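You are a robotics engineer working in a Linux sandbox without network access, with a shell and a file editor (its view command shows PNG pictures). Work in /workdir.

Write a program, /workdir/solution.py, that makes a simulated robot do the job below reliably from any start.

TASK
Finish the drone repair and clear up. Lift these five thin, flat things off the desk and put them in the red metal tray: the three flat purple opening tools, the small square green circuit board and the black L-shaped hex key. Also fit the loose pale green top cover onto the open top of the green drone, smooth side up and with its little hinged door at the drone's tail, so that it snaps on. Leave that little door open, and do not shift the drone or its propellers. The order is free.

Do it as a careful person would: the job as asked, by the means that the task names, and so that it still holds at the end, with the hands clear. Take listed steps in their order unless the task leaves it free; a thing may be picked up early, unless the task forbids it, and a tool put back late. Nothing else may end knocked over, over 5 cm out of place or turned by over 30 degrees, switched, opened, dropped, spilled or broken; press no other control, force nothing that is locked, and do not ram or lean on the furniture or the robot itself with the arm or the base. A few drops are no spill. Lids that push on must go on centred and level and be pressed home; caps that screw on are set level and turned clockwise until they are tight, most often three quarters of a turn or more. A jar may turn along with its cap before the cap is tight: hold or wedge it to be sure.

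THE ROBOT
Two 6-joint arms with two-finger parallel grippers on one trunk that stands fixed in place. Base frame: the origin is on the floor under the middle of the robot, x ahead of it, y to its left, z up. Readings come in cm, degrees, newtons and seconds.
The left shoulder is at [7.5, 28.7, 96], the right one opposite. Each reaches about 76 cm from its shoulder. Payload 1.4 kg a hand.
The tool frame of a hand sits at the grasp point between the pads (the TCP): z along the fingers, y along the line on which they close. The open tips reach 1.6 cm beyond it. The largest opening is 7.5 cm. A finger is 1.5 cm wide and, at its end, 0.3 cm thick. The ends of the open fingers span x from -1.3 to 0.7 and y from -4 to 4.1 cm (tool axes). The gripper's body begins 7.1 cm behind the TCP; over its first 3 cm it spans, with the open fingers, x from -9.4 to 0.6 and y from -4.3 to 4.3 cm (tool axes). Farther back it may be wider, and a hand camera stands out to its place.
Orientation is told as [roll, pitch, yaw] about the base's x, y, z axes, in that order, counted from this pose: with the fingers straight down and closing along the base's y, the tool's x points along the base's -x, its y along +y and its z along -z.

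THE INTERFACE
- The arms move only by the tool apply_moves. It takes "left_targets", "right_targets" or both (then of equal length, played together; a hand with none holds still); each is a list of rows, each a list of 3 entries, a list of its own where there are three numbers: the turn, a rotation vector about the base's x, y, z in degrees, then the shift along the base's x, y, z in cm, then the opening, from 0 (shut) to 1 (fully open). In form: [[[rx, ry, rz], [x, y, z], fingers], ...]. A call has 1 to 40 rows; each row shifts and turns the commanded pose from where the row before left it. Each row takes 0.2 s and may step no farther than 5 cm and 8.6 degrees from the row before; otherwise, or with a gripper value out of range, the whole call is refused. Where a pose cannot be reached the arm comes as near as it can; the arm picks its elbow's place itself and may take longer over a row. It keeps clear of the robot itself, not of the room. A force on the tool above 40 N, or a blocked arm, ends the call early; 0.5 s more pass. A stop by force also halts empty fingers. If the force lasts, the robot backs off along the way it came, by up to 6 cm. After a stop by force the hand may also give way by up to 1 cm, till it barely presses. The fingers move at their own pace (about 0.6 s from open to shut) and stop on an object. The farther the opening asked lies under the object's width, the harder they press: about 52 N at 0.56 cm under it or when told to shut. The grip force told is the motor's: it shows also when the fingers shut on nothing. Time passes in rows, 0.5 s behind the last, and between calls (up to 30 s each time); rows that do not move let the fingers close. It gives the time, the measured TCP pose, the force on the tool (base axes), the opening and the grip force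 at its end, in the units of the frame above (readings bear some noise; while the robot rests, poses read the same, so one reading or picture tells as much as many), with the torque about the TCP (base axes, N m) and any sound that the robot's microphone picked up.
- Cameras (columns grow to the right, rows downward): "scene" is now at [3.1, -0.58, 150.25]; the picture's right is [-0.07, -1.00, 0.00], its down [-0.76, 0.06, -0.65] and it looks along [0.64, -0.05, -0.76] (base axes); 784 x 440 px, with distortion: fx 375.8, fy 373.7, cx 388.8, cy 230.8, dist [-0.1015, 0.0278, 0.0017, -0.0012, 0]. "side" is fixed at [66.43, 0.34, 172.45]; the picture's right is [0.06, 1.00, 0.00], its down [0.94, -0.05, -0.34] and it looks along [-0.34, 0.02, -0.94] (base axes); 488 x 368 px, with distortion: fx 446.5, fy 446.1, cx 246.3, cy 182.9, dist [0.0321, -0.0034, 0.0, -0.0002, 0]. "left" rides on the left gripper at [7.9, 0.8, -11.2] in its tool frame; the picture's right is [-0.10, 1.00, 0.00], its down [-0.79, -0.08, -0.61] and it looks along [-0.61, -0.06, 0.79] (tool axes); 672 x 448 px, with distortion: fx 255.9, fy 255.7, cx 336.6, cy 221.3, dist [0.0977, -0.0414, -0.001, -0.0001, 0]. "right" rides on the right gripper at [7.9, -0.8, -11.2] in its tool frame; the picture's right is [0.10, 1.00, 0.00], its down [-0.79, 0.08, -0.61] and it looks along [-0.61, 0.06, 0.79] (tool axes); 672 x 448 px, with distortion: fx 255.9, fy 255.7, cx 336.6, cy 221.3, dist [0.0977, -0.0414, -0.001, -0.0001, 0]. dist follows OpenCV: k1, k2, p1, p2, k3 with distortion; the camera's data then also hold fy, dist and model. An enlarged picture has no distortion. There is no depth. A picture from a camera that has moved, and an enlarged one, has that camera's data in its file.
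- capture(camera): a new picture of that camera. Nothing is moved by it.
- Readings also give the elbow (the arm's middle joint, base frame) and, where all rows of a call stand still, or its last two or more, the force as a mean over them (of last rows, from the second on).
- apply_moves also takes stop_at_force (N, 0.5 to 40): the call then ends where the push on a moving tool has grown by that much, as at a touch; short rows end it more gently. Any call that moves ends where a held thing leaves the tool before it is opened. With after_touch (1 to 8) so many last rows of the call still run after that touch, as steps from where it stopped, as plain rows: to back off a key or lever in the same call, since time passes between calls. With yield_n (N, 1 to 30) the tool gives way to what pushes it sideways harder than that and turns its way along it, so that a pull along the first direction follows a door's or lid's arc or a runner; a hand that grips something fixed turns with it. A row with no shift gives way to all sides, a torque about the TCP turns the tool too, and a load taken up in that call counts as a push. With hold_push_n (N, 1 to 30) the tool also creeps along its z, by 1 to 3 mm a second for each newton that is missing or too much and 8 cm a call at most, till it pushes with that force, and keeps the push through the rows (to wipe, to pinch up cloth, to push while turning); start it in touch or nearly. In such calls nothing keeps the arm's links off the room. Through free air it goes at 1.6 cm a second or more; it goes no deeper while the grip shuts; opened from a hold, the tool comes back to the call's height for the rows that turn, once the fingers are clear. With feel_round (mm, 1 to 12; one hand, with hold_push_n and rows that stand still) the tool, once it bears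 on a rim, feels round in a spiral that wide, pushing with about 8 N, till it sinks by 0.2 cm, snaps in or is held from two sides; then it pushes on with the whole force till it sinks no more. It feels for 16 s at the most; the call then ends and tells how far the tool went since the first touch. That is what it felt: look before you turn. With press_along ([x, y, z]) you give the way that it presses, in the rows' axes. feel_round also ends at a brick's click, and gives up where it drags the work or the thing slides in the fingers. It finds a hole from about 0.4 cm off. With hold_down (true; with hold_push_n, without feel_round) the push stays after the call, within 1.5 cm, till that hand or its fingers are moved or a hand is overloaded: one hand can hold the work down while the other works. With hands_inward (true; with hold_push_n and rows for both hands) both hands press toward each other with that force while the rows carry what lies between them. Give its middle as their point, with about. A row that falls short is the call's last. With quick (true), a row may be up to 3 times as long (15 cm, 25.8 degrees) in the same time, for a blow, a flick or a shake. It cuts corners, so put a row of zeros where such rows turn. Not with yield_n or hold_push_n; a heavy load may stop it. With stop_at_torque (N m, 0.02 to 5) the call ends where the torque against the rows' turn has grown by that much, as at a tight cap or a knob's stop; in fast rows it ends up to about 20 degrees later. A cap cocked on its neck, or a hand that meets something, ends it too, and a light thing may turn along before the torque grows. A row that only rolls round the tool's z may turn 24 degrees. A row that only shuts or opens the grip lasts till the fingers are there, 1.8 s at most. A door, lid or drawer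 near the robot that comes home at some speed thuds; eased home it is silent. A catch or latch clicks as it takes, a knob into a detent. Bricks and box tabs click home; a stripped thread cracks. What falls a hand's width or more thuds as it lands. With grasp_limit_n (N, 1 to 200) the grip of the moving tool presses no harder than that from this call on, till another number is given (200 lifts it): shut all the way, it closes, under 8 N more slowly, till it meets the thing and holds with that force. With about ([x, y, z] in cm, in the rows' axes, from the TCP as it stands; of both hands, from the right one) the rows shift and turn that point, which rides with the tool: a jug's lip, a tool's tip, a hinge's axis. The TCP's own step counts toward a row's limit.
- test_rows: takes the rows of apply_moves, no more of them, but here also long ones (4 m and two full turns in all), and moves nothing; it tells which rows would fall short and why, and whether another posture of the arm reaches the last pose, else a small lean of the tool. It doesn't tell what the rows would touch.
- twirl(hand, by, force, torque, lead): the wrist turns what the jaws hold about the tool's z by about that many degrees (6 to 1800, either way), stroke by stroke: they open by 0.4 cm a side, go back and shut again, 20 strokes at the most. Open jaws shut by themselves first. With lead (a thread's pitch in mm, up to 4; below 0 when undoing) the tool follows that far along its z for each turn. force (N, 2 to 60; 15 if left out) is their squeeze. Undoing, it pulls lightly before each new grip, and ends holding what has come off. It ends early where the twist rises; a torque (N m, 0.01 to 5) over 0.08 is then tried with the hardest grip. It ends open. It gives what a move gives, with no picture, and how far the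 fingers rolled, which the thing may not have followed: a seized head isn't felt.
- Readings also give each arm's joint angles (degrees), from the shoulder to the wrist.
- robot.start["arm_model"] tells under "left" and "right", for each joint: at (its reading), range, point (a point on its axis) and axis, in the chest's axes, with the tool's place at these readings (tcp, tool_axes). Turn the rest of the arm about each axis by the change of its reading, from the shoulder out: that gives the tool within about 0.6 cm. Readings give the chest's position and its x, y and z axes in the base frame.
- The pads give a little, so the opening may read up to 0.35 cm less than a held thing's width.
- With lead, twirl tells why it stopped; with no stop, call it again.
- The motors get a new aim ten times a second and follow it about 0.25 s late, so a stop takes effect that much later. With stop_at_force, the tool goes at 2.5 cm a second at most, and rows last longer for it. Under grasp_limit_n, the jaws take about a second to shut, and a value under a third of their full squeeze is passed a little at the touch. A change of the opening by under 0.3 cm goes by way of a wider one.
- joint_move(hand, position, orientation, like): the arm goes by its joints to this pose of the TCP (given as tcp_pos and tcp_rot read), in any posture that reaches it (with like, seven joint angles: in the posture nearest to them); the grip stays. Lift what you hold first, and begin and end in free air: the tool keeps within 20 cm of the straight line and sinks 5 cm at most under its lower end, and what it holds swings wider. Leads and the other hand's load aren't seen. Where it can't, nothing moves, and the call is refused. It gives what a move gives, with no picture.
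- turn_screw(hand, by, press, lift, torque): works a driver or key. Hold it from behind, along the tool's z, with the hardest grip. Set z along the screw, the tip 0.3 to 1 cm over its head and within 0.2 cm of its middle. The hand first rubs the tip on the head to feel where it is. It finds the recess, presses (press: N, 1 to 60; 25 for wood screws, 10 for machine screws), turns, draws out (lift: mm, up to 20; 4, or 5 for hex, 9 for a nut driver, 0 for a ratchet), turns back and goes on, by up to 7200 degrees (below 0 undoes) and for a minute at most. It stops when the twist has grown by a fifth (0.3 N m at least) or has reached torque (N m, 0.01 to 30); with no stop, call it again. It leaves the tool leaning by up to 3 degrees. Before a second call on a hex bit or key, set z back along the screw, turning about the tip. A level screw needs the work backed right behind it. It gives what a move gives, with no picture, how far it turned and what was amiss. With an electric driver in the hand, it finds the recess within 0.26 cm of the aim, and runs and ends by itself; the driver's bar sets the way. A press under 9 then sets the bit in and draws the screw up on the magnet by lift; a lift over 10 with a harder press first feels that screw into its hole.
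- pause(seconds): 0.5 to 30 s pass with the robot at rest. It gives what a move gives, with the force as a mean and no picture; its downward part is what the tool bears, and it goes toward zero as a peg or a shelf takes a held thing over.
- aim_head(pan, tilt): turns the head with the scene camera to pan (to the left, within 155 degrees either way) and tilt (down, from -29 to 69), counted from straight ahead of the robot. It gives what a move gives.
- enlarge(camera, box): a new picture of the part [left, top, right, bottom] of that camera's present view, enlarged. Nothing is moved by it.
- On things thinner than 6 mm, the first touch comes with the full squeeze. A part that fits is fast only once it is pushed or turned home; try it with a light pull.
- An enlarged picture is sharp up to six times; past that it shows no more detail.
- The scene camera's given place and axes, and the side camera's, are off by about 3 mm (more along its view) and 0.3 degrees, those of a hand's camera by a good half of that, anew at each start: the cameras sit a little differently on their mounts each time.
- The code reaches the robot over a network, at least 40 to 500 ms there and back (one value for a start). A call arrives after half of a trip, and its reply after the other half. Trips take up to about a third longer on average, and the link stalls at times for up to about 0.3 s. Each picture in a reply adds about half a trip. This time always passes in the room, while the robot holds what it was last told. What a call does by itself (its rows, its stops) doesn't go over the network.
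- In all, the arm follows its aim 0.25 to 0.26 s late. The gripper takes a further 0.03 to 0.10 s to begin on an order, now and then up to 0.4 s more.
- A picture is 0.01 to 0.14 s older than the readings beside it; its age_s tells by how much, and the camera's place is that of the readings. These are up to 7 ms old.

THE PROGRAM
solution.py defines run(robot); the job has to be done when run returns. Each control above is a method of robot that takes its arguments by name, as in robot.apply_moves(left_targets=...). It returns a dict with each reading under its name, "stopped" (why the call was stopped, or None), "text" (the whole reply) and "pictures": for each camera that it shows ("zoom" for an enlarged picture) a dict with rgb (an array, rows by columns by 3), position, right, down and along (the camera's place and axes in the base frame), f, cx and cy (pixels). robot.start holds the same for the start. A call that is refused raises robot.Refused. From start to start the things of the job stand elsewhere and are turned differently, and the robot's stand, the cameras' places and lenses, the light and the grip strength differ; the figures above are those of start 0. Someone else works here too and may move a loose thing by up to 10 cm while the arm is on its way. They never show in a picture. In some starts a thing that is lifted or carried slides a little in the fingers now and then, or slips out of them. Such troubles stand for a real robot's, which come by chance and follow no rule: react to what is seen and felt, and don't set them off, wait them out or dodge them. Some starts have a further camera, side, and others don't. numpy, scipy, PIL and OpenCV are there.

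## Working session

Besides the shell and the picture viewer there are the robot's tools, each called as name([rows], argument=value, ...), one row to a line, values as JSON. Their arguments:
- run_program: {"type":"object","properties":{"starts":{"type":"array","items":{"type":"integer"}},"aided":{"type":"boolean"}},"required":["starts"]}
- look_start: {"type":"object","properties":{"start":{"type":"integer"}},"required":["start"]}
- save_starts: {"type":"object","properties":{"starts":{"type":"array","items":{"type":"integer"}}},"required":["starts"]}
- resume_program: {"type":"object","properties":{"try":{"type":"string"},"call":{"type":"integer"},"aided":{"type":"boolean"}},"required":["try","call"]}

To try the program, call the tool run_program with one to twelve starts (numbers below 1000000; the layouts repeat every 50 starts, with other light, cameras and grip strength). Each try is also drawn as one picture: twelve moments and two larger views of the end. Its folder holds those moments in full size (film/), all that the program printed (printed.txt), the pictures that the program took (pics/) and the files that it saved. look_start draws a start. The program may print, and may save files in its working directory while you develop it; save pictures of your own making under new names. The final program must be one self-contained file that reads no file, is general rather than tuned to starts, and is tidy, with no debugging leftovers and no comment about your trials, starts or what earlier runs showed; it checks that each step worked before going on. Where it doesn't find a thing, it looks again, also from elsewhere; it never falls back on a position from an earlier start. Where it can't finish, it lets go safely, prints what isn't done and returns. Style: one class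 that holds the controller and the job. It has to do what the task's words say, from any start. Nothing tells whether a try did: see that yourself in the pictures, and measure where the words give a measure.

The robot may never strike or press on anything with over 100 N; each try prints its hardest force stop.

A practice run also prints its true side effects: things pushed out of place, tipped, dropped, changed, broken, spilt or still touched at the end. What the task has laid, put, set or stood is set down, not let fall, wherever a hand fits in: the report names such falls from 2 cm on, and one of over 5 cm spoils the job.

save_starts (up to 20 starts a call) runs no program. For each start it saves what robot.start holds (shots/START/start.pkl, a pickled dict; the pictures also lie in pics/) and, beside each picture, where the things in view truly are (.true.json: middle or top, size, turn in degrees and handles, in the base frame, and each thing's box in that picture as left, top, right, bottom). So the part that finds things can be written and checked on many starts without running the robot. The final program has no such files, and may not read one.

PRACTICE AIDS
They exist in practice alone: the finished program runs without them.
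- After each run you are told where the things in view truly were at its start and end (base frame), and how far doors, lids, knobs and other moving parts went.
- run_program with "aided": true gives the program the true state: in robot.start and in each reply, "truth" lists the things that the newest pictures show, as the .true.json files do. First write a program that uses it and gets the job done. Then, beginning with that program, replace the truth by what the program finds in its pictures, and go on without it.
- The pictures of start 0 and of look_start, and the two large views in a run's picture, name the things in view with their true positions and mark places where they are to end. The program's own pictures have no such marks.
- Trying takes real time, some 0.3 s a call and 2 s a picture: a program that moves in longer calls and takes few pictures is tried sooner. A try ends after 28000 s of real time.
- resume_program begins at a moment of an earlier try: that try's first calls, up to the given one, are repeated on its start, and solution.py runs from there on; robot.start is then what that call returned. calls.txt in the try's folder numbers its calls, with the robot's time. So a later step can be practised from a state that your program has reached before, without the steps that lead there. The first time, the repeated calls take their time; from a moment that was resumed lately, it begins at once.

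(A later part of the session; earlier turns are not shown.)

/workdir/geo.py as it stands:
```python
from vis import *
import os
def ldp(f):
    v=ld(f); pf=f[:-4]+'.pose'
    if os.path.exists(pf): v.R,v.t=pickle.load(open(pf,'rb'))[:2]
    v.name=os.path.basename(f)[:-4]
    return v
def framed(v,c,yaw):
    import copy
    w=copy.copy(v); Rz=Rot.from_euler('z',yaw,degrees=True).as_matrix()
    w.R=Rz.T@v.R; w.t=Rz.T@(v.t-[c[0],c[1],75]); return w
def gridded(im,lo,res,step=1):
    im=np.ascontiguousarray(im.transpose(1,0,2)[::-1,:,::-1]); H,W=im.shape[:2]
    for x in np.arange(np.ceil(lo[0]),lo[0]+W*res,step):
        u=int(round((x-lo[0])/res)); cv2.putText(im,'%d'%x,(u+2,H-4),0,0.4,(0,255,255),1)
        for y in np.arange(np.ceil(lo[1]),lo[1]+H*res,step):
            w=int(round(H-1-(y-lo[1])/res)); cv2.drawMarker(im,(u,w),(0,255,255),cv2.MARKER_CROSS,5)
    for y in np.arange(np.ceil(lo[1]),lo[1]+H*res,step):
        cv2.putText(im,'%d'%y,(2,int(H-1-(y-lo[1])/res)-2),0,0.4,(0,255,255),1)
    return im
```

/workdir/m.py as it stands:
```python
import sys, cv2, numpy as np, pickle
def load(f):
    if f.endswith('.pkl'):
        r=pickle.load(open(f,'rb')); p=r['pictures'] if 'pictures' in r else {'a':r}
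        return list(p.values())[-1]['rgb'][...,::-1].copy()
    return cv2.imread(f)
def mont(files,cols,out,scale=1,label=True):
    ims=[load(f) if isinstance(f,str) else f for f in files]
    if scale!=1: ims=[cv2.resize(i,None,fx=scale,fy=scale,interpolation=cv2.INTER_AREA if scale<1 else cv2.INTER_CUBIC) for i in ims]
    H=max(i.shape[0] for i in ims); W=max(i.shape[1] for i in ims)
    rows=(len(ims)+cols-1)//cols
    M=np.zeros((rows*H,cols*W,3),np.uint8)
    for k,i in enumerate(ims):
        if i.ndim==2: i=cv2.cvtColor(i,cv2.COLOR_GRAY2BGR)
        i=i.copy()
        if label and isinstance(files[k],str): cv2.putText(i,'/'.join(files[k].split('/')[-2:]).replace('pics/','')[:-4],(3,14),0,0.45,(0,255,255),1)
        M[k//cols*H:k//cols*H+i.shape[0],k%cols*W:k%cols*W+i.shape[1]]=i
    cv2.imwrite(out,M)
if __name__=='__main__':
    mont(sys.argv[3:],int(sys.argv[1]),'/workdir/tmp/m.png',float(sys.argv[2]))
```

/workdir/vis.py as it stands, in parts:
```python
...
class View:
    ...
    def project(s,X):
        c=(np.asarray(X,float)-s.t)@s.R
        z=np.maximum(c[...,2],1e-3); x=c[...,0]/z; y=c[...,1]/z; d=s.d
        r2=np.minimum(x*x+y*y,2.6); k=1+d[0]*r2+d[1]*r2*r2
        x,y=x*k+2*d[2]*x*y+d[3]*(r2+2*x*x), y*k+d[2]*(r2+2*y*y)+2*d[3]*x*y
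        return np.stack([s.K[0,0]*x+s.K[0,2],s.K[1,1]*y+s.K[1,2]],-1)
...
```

View /workdir/tmp/m.png

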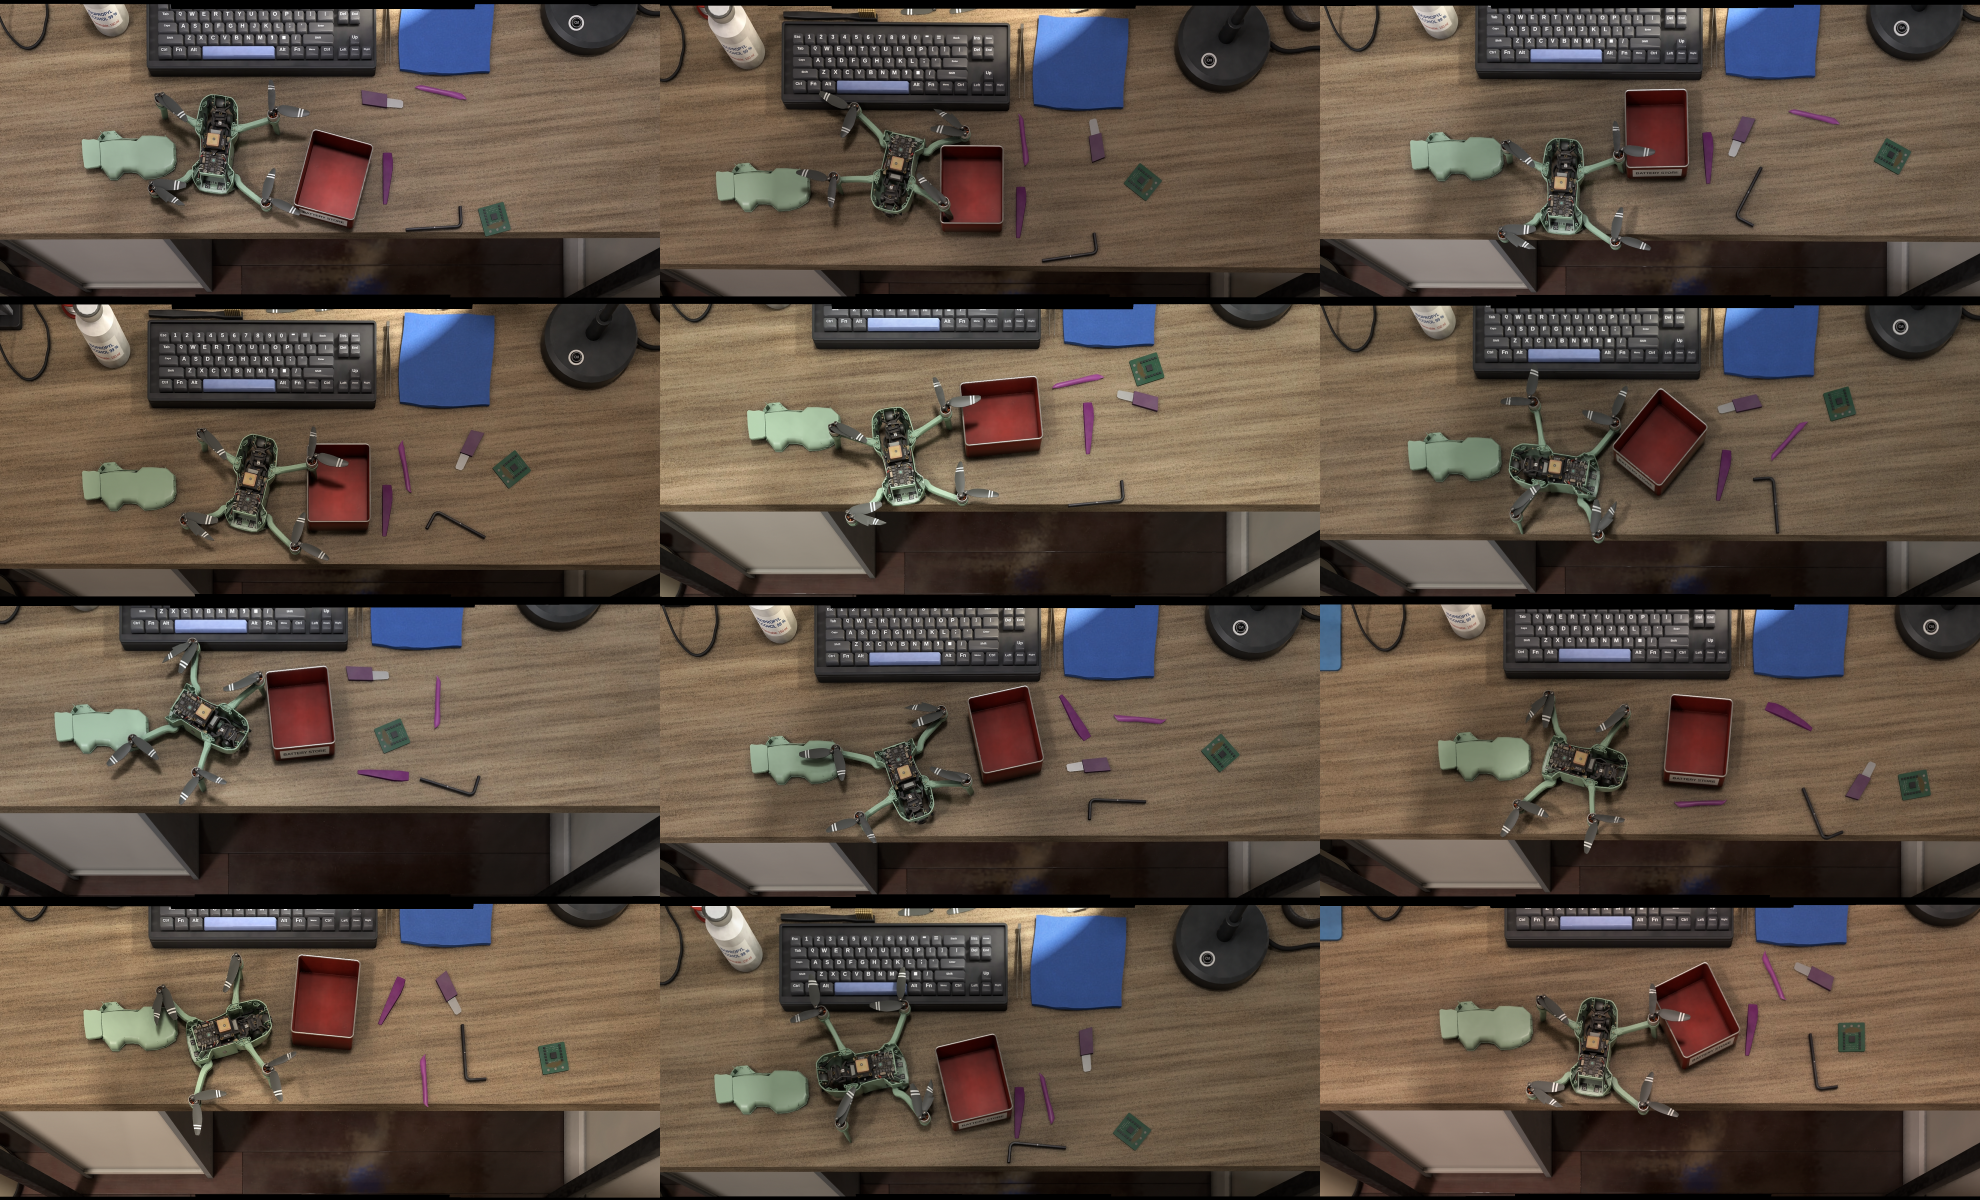

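```bash
cd /workdir; cat > fitm.py <<'E'
from geo import *
from scipy.ndimage import gaussian_filter1d
def greenf(v):
    f=v.rgb.astype(np.float32); return f[...,1]-0.82*f[...,0]
def along(poly,step=0.25,counts=None):
    P=[];T=[];cn=[]
    for i,(a,b) in enumerate(zip(poly[:-1],poly[1:])):
        n=counts[i] if counts else max(1,int(np.linalg.norm(b-a)/step)); cn.append(n)
        for s in (np.arange(n)+.5)/n: P.append(a+s*(b-a)); T.append((b-a)/np.linalg.norm(b-a))
    return np.array(P),np.array(T),cn
def measure(v,F,P,T,reach,ridge):
    uv=v.project(P); t=v.project(P+0.05*T)-uv; t/=np.linalg.norm(t,axis=1,keepdims=True); n=np.c_[-t[:,1],t[:,0]]
    px=v.K[0,0]/((P-v.t)@v.R[:,2])
    s=np.arange(-reach-.1,reach+.1001,0.01)
    prof=0
    for o in(-.06,0,.06):
        g=(uv[:,None]+(n[:,None]*s[None,:,None]+o*t[:,None])*px[:,None,None]).astype(np.float32)
        prof=prof+cv2.remap(F,g[...,0],g[...,1],cv2.INTER_LINEAR,borderValue=np.nan)/3
    r=-gaussian_filter1d(prof,4,axis=1,order=2,mode='nearest')*40 if ridge else -gaussian_filter1d(prof,3,axis=1,order=1,mode='nearest')*7.5
    r=np.nan_to_num(r)[:,10:-10]; k=r.argmax(1); st=r.max(1); st[(k==0)|(k==r.shape[1]-1)|np.isnan(prof).any(1)]=0
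    return uv+n*(s[10:-10][k]*px)[:,None],n/px[:,None],st
def fitverts(vs,polys,ridge,thr,vis=None,feat=greenf):
    polys=[np.array(p,float) for p in polys]; cn=[along(p)[2] for p in polys]; Fs=[feat(v) for v in vs]
    x0=np.vstack(polys).ravel(); cut=np.cumsum([len(p) for p in polys])[:-1]
    def pts(x):
        o=[along(p,counts=c) for p,c in zip(np.split(x.reshape(-1,3),cut),cn)]
        return np.vstack([a[0] for a in o]),np.vstack([a[1] for a in o])
    x=x0.copy()
    for reach in(0.3,0.15,0.1,0.08):
        P,T=pts(x); ms=[]
        for v,F in zip(vs,Fs):
            q,n,st=measure(v,F,P,T,reach,ridge); w=(st>thr)*1.0
            if vis is not None: w*=vis(v,P,T)
            ms.append((q,n,w))
        def res(x):
            P,_=pts(x); return np.concatenate([(((v.project(P)-q)*n).sum(1)*w) for v,(q,n,w) in zip(vs,ms)]+[0.08*(x-x0)])
        sol=least_squares(res,x,loss='cauchy',f_scale=0.025); x=sol.x
        r=res(x); print(reach,int(sum(m[2].sum() for m in ms)),np.median(np.abs(r[r!=0])).round(4))
    return np.split(x.reshape(-1,3),cut)
def draw(v,polys,T=np.eye(4),k=1):
    im=cv2.resize(np.ascontiguousarray(v.rgb[...,::-1]),None,fx=k,fy=k,interpolation=cv2.INTER_CUBIC)
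    for p in polys:
        P=along(np.array(p,float))[0]
        for u in v.project(P@T[:3,:3].T+T[:3,3]):
            if np.abs(u).max()<5000: cv2.circle(im,(int((u[0]+.5)*k*16-8),int((u[1]+.5)*k*16-8)),16,(0,0,255),-1,cv2.LINE_AA,4)
    return im
E
python3 - <<'E'
from fitm import *
from m import mont
np.set_printoptions(precision=2,suppress=True,linewidth=200)
d='runs/005_start16/'
vs=[framed(ldp(d+n+'.pkl'),(40.3,12.0),-62) for n in ['hdrone','dz_-45_0','dz_0_-15','dz_0_-35','dz_45_0','dz_90_0','dz_90_25','d_-45_0','d_0_-15','d_45_0','d_90_0','d_90_25']]
polys=[[(-5.9,-3.2,2.8),(-4.35,-3.22,2.8),(-3.4,-2.18,3.1),(-1.5,-2.12,3.1),(0.5,-2.1,3.1)],
[(3.0,-2.83,3.6),(4.2,-2.65,3.6),(5.3,-2.42,3.6),(6.1,-2.02,3.6),(6.65,-1.5,3.6),(6.85,-0.8,3.6),(6.82,1.8,3.6),(6.55,2.5,3.6),(6.0,3.0,3.6),(5.2,3.35,3.6),(4.0,3.6,3.6),(2.8,3.7,3.6)],
[(0.3,2.88,3.1),(-1.5,2.58,3.1),(-3.5,2.45,3.1),(-4.5,3.45,2.8),(-5.9,3.35,2.8)],[(-5.55,2.0,3.2),(-5.45,-1.7,3.2)]]
out=fitverts(vs,polys,True,3,feat=lambda v:v.rgb[...,1].astype(np.float32))
for p in out: print(p.tolist().__repr__()[:0],np.round(p,2).tolist())
pickle.dump(out,open('tmp/rim.pkl','wb'))
ims=[draw(v,out) for v in (vs[0],vs[2],vs[6])]
fs=sorted(glob.glob(d+'cz_*.pkl'))+[d+'hcover.pkl']+sorted(glob.glob(d+'c_*.pkl'))
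vs=[framed(ldp(f),(42.4,30.4),-90) for f in fs]
polys=[[(-5.7,-2.3,.4),(-4.68,-3.54,.2),(-3.56,-3.52,.2),(-2.4,-2.4,.3),(-1.2,-2.4,.3),(-0.18,-2.54,.3),(0.86,-3.5,.3),(2.6,-3.32,.3),(4.1,-2.94,.3),(5.84,-2.0,.3),(6.24,-0.7,.3),(6.24,0.8,.3),(5.9,2.1,.3),(4.94,3.16,.4),(2.6,3.48,.4),(0.7,3.42,.4),(-0.26,2.44,.4)],
[(-0.12,3.06,.4),(-2.54,3.06,.4),(-3.86,4.3,.3),(-5.4,4.16,.3)],
[(-6.1,2.1,1.3),(-7.0,2.3,1.4),(-8.6,2.2,1.6),(-8.8,1.9,1.6),(-8.7,-2.1,1.6),(-8.4,-2.4,1.6),(-6.6,-2.2,1.4),(-6.1,-1.95,1.3)]]
def vis(v,P,T):
    out=np.c_[T[:,1],-T[:,0],0*T[:,0]]; r=P-v.t; r/=np.linalg.norm(r,axis=1,keepdims=True)
    lean=(r*out).sum(1)/-r[:,2]
    return np.where(P[:,2]>1.0,lean>-0.2,lean<0.35)
out=fitverts(vs,polys,False,8,vis)
for p in out: print(np.round(p,2).tolist())
pickle.dump(out,open('tmp/cov.pkl','wb'))
ims+=[draw(v,out) for v in vs if v.name in('hcover','cz_90_-25','cz_0_-35','c_-90_0','cz_0_15','cz_-90_-25')]
mont(ims,3,'tmp/m.png',0.85)
E
```

```text
0.3 1180 0.014
0.15 1187 0.0127
0.1 1176 0.0113
0.08 1162 0.0111
 [[-5.89, -3.2, 2.7], [-4.36, -3.23, 2.8], [-3.39, -2.17, 3.11], [-1.49, -2.12, 3.12], [0.5, -2.06, 3.12]]
 [[3.01, -2.76, 3.36], [4.24, -2.57, 3.51], [5.46, -2.39, 3.51], [6.14, -1.99, 3.5], [6.77, -1.3, 3.55], [6.85, -0.63, 3.54], [6.86, 1.51, 3.55], [6.6, 2.44, 3.58], [5.94, 3.12, 3.57], [5.36, 3.42, 3.57], [4.06, 3.58, 3.48], [2.81, 3.7, 3.33]]
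 [[0.3, 2.89, 3.11], [-1.45, 2.53, 3.11], [-3.45, 2.42, 3.11], [-4.56, 3.44, 2.83], [-5.89, 3.31, 2.74]]
 [[-5.53, 2.0, 3.29], [-5.45, -1.7, 3.31]]
0.3 1726 0.0181
0.15 1794 0.0182
0.1 1771 0.0185
0.08 1728 0.0181
[[-5.72, -2.33, 0.48], [-4.73, -3.67, 0.1], [-3.61, -3.65, 0.1], [-2.45, -2.5, 0.27], [-1.24, -2.47, 0.21], [-0.25, -2.62, 0.2], [0.88, -3.61, 0.14], [2.68, -3.46, 0.06], [4.31, -2.99, 0.12], [5.87, -2.06, 0.25], [6.29, -0.86, 0.33], [6.21, 0.83, 0.4], [6.01, 2.42, -0.28], [4.86, 3.24, 0.4], [2.48, 3.49, 0.37], [0.68, 3.44, 0.42], [-0.27, 2.45, 0.37]]
[[-0.12, 3.09, 0.45], [-2.54, 3.06, 0.48], [-3.9, 4.3, 0.49], [-5.4, 4.13, 0.46]]
[[-6.09, 2.09, 1.48], [-6.67, 2.24, 1.53], [-8.49, 2.14, 1.67], [-8.73, 1.97, 1.62], [-8.43, -1.98, 1.54], [-8.28, -2.48, 1.45], [-6.5, -2.22, 1.38], [-6.07, -2.11, 1.36]]
```

View /workdir/tmp/m.png

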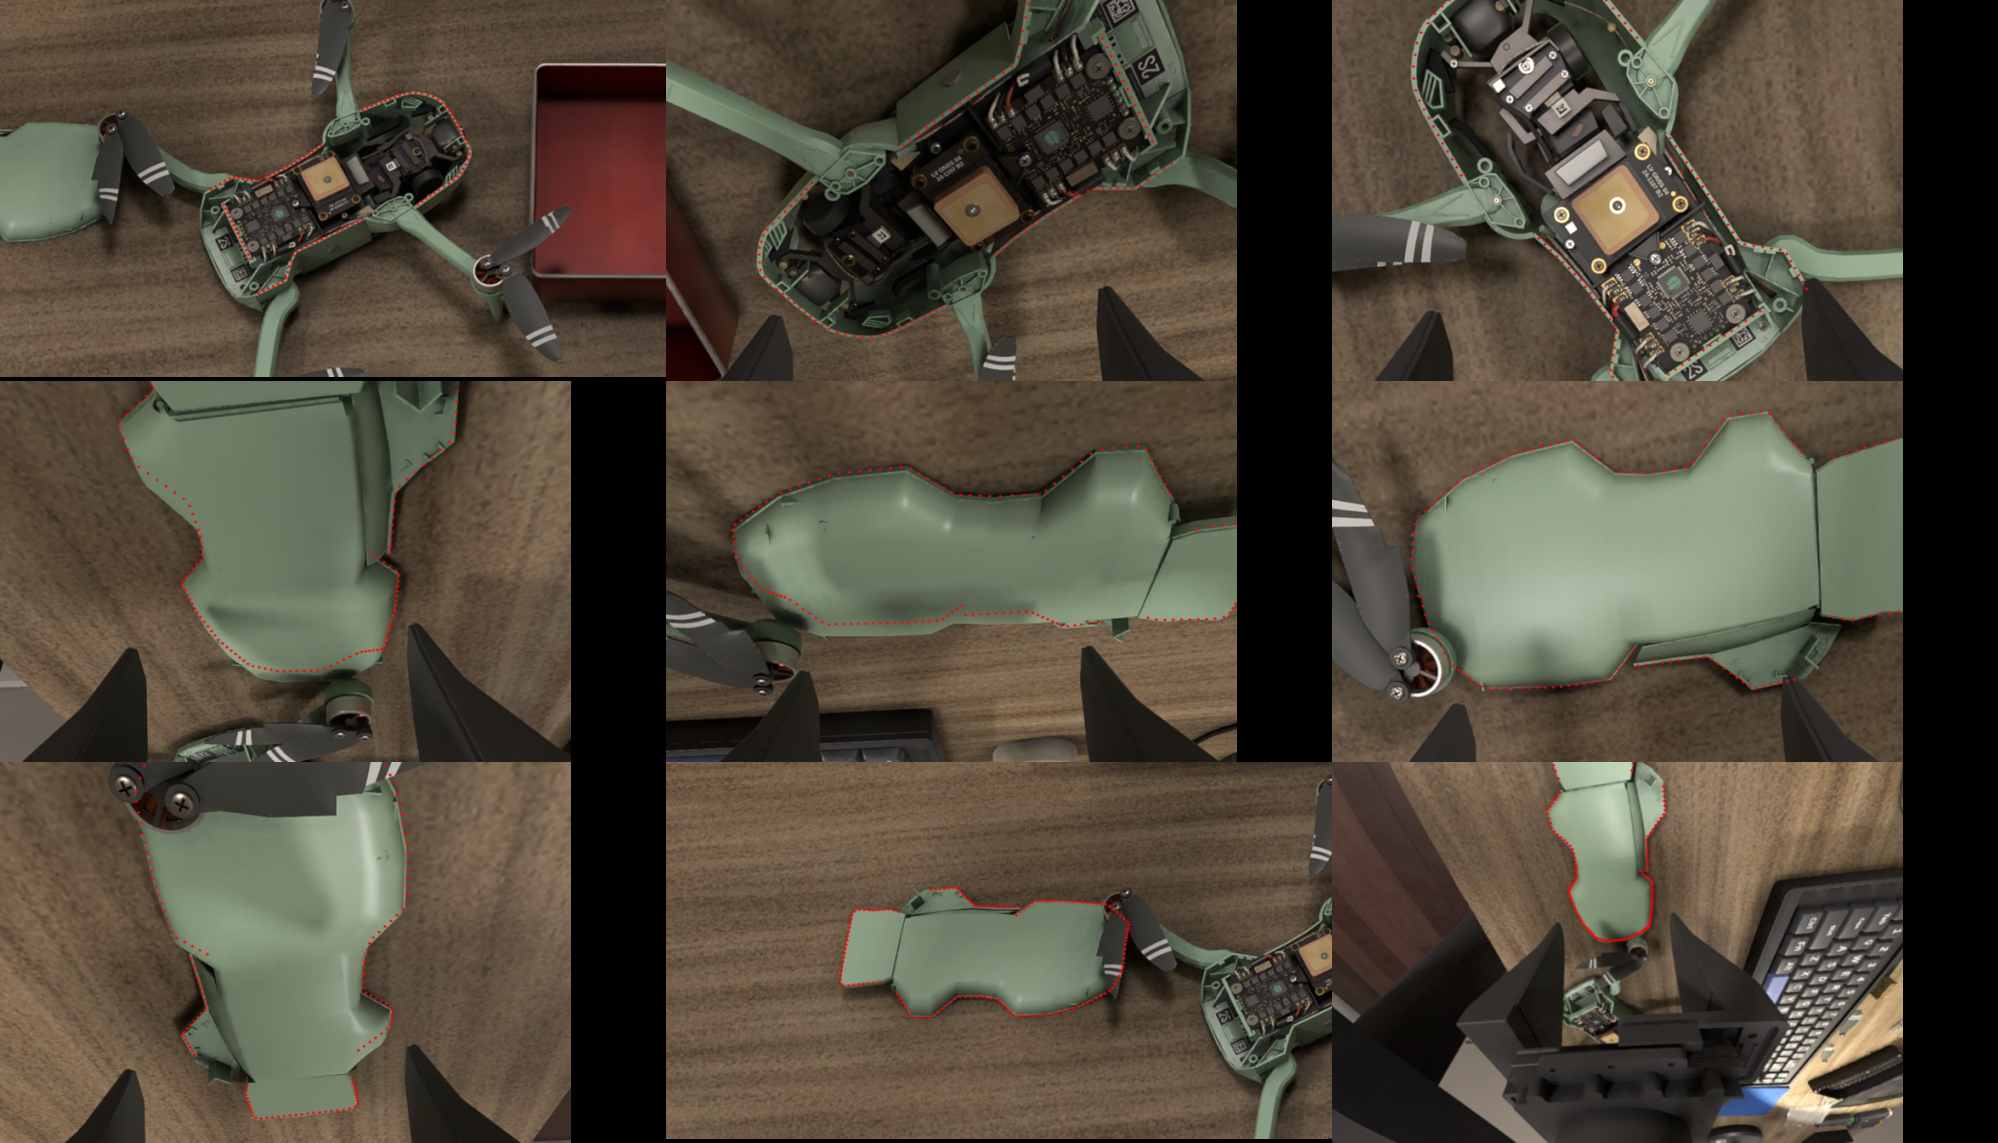

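```bash
cd /workdir && ls && cat base.py kin.py
```

```text
base.py
base2.py
fitm.py
geo.py
kin.py
lst.py
m.py
mk.sh
mont.py
pics
runs
shots
solution.py
start0
tmp
vis.py
x1.py
x2.py
x3.py
x4.py
import numpy as np, cv2, pickle, time
from scipy.spatial.transform import Rotation as Rot
R0=np.diag([-1.,1,-1])
def rpy2R(rpy): return Rot.from_euler('xyz',rpy,degrees=True).as_matrix()@R0
def R2rpy(R): return Rot.from_matrix(R@R0.T).as_euler('xyz',degrees=True)
def project(p,X):
    X=np.atleast_2d(X)-p['position']
    x=X@p['right']/(X@p['along']); y=X@p['down']/(X@p['along'])
    d=p.get('dist')
    if d is not None:
        r2=x*x+y*y; k=1+d[0]*r2+d[1]*r2*r2
        x,y=x*k+2*d[2]*x*y+d[3]*(r2+2*x*x), y*k+d[2]*(r2+2*y*y)+2*d[3]*x*y
    return np.c_[p['f']*x+p['cx'],p.get('fy',p['f'])*y+p['cy']]
class B:
    def __init__(s,robot):
        s.r=robot; s.st=dict(robot.start); s.n=0
        s.g={h:min(1,s.st[h+'_grip_width']/7.5) for h in('left','right')}
    def pose(s,h): return np.array(s.st[h+'_tcp_pos']),rpy2R(s.st[h+'_tcp_rot'])
    def rel(s,h,d,rv=(0,0,0),g=None,step=4.5,n=None,**kw):
        d=np.array(d,float); rv=np.array(rv,float)
        if g is not None: s.g[h]=g
        if n is None: n=max(1,int(np.ceil(max(np.linalg.norm(d)/step,np.linalg.norm(rv)/8))))
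        s.st=s.r.apply_moves(**{h+'_targets':[[(rv/n).tolist(),(d/n).tolist(),float(s.g[h])]]*n},**kw)
        s.show(h); return s.st
    def go(s,h,pos,rpy=None,g=None,step=4.5,**kw):
        p,Rn=s.pose(h)
        R=Rn if rpy is None else rpy2R(rpy) if np.ndim(rpy)==1 else rpy
        return s.rel(h,np.array(pos,float)-p,Rot.from_matrix(R@Rn.T).as_rotvec(degrees=True),g,step,**kw)
    def show(s,h):
        st=s.st
        print('t',st['t'],h,st[h+'_tcp_pos'],st[h+'_tcp_rot'],'F',st[h+'_force'],'w',st[h+'_grip_width'],st[h+'_grasp_force'],'j',st[h+'_joint angles'],st['stopped'],[ (k,v) for k,v in st.items() if 'sound' in k])
    def save(s,name,res):
        res=dict(res); res['state']={k:v for k,v in s.st.items() if k not in('pictures','truth','text')}
        pickle.dump(res,open(f'{name}.pkl','wb'))
    def cap(s,cam,name):
        r=s.r.capture(camera=cam); s.save(name,r); return r['pictures'][cam]
    def zoom(s,cam,box,name):
        r=s.r.enlarge(camera=cam,box=[int(v) for v in box]); s.save(name,r); return r['pictures']['zoom']
    def zoomat(s,cam,p,X,k,name):
        u,v=project(p,np.array(X,float))[0]; H,W=p['rgb'].shape[:2]; w=W/k; h=H/k
        u=np.clip(u,w/2,W-w/2); v=np.clip(v,h/2,H-h/2)
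        return s.zoom(cam,[u-w/2,v-h/2,u+w/2,v+h/2],name)
    def survey(s):
        s.go('left',[22,45,100],[0,0,0]); s.go('right',[22,-45,100],[0,0,0])
        s.st=s.r.aim_head(pan=0,tilt=58)
        p=s.cap('scene','scene')
        for x in (37,57):
            for y in (-36,-12,12,36): s.zoomat('scene',p,[x,y,75],4.5,f'map_{x}_{y}')
        return p
import numpy as np
from scipy.spatial.transform import Rotation as Rot
def skew(v):
    x,y,z=np.moveaxis(v,-1,0); o=np.zeros_like(x)
    return np.stack([np.stack([o,-z,y],-1),np.stack([z,o,-x],-1),np.stack([-y,x,o],-1)],-2)
class Arm:
    def __init__(s,start,h):
        m=start['arm_model'][h]
        s.use=[i for i,a in enumerate(m['axis']) if np.linalg.norm(a)>0.5]
        ch=np.array(start['chest position'])
        s.at=np.array(m['at'])[s.use]; s.rng=np.array(m['range'])[s.use]
        s.pt=np.array(m['point'])[s.use]+ch; s.ax=np.array(m['axis'])[s.use]; s.ax/=np.linalg.norm(s.ax,axis=1,keepdims=True)
        s.tcp=np.array(m['tcp'])+ch; s.R=Rot.from_matrix(np.array(m['tool_axes']).T).as_matrix()
    def fk(s,q):
        q=np.atleast_2d(q); n=len(q); R=np.tile(np.eye(3),(n,1,1)); t=np.zeros((n,3)); ax=[];pt=[]
        for i in range(6):
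            ax.append(R@s.ax[i]); pt.append(R@s.pt[i]+t)
            Ri=Rot.from_rotvec(np.radians(q[:,i]-s.at[i])[:,None]*s.ax[i]).as_matrix()
            t=t+np.einsum('nij,nj->ni',R,s.pt[i]-Ri@s.pt[i]); R=R@Ri
        return R@s.tcp+t,R@s.R,np.stack(ax,1),np.stack(pt,1)
    def ik(s,P,Rs,q0=None,margin=3):
        P=np.atleast_2d(P); Rs=np.reshape(Rs,(-1,3,3)); n=len(P)
        if q0 is None:
            az=np.degrees(np.arctan2(P[:,1]-s.pt[0,1],P[:,0]-s.pt[0,0])); yaw=np.degrees(np.arctan2(-Rs[:,0,1],Rs[:,1,1]))
            sg=s.ax[0,2]
            q=np.tile([0,45,75,50,90,0.],(n,1)); q[:,0]=sg*az; q[:,5]=np.clip(-sg*((yaw-az+180)%360-180),-110,110)
        else: q=np.tile(q0,(n,1)).astype(float)
        for it in range(40):
            p,R,ax,pt=s.fk(q)
            e=np.c_[P-p,20*Rot.from_matrix(Rs@R.transpose(0,2,1)).as_rotvec()]
            J=np.concatenate([np.cross(ax,p[:,None]-pt),20*ax],2).transpose(0,2,1)
            dq=np.linalg.solve(J.transpose(0,2,1)@J+1.0*np.eye(6),np.einsum('nij,ni->nj',J,e)[...,None])[...,0]
            q=np.clip(q+np.clip(np.degrees(dq),-20,20),s.rng[:,0]+margin,s.rng[:,1]-margin)
        return q,np.linalg.norm(e,axis=1)
```

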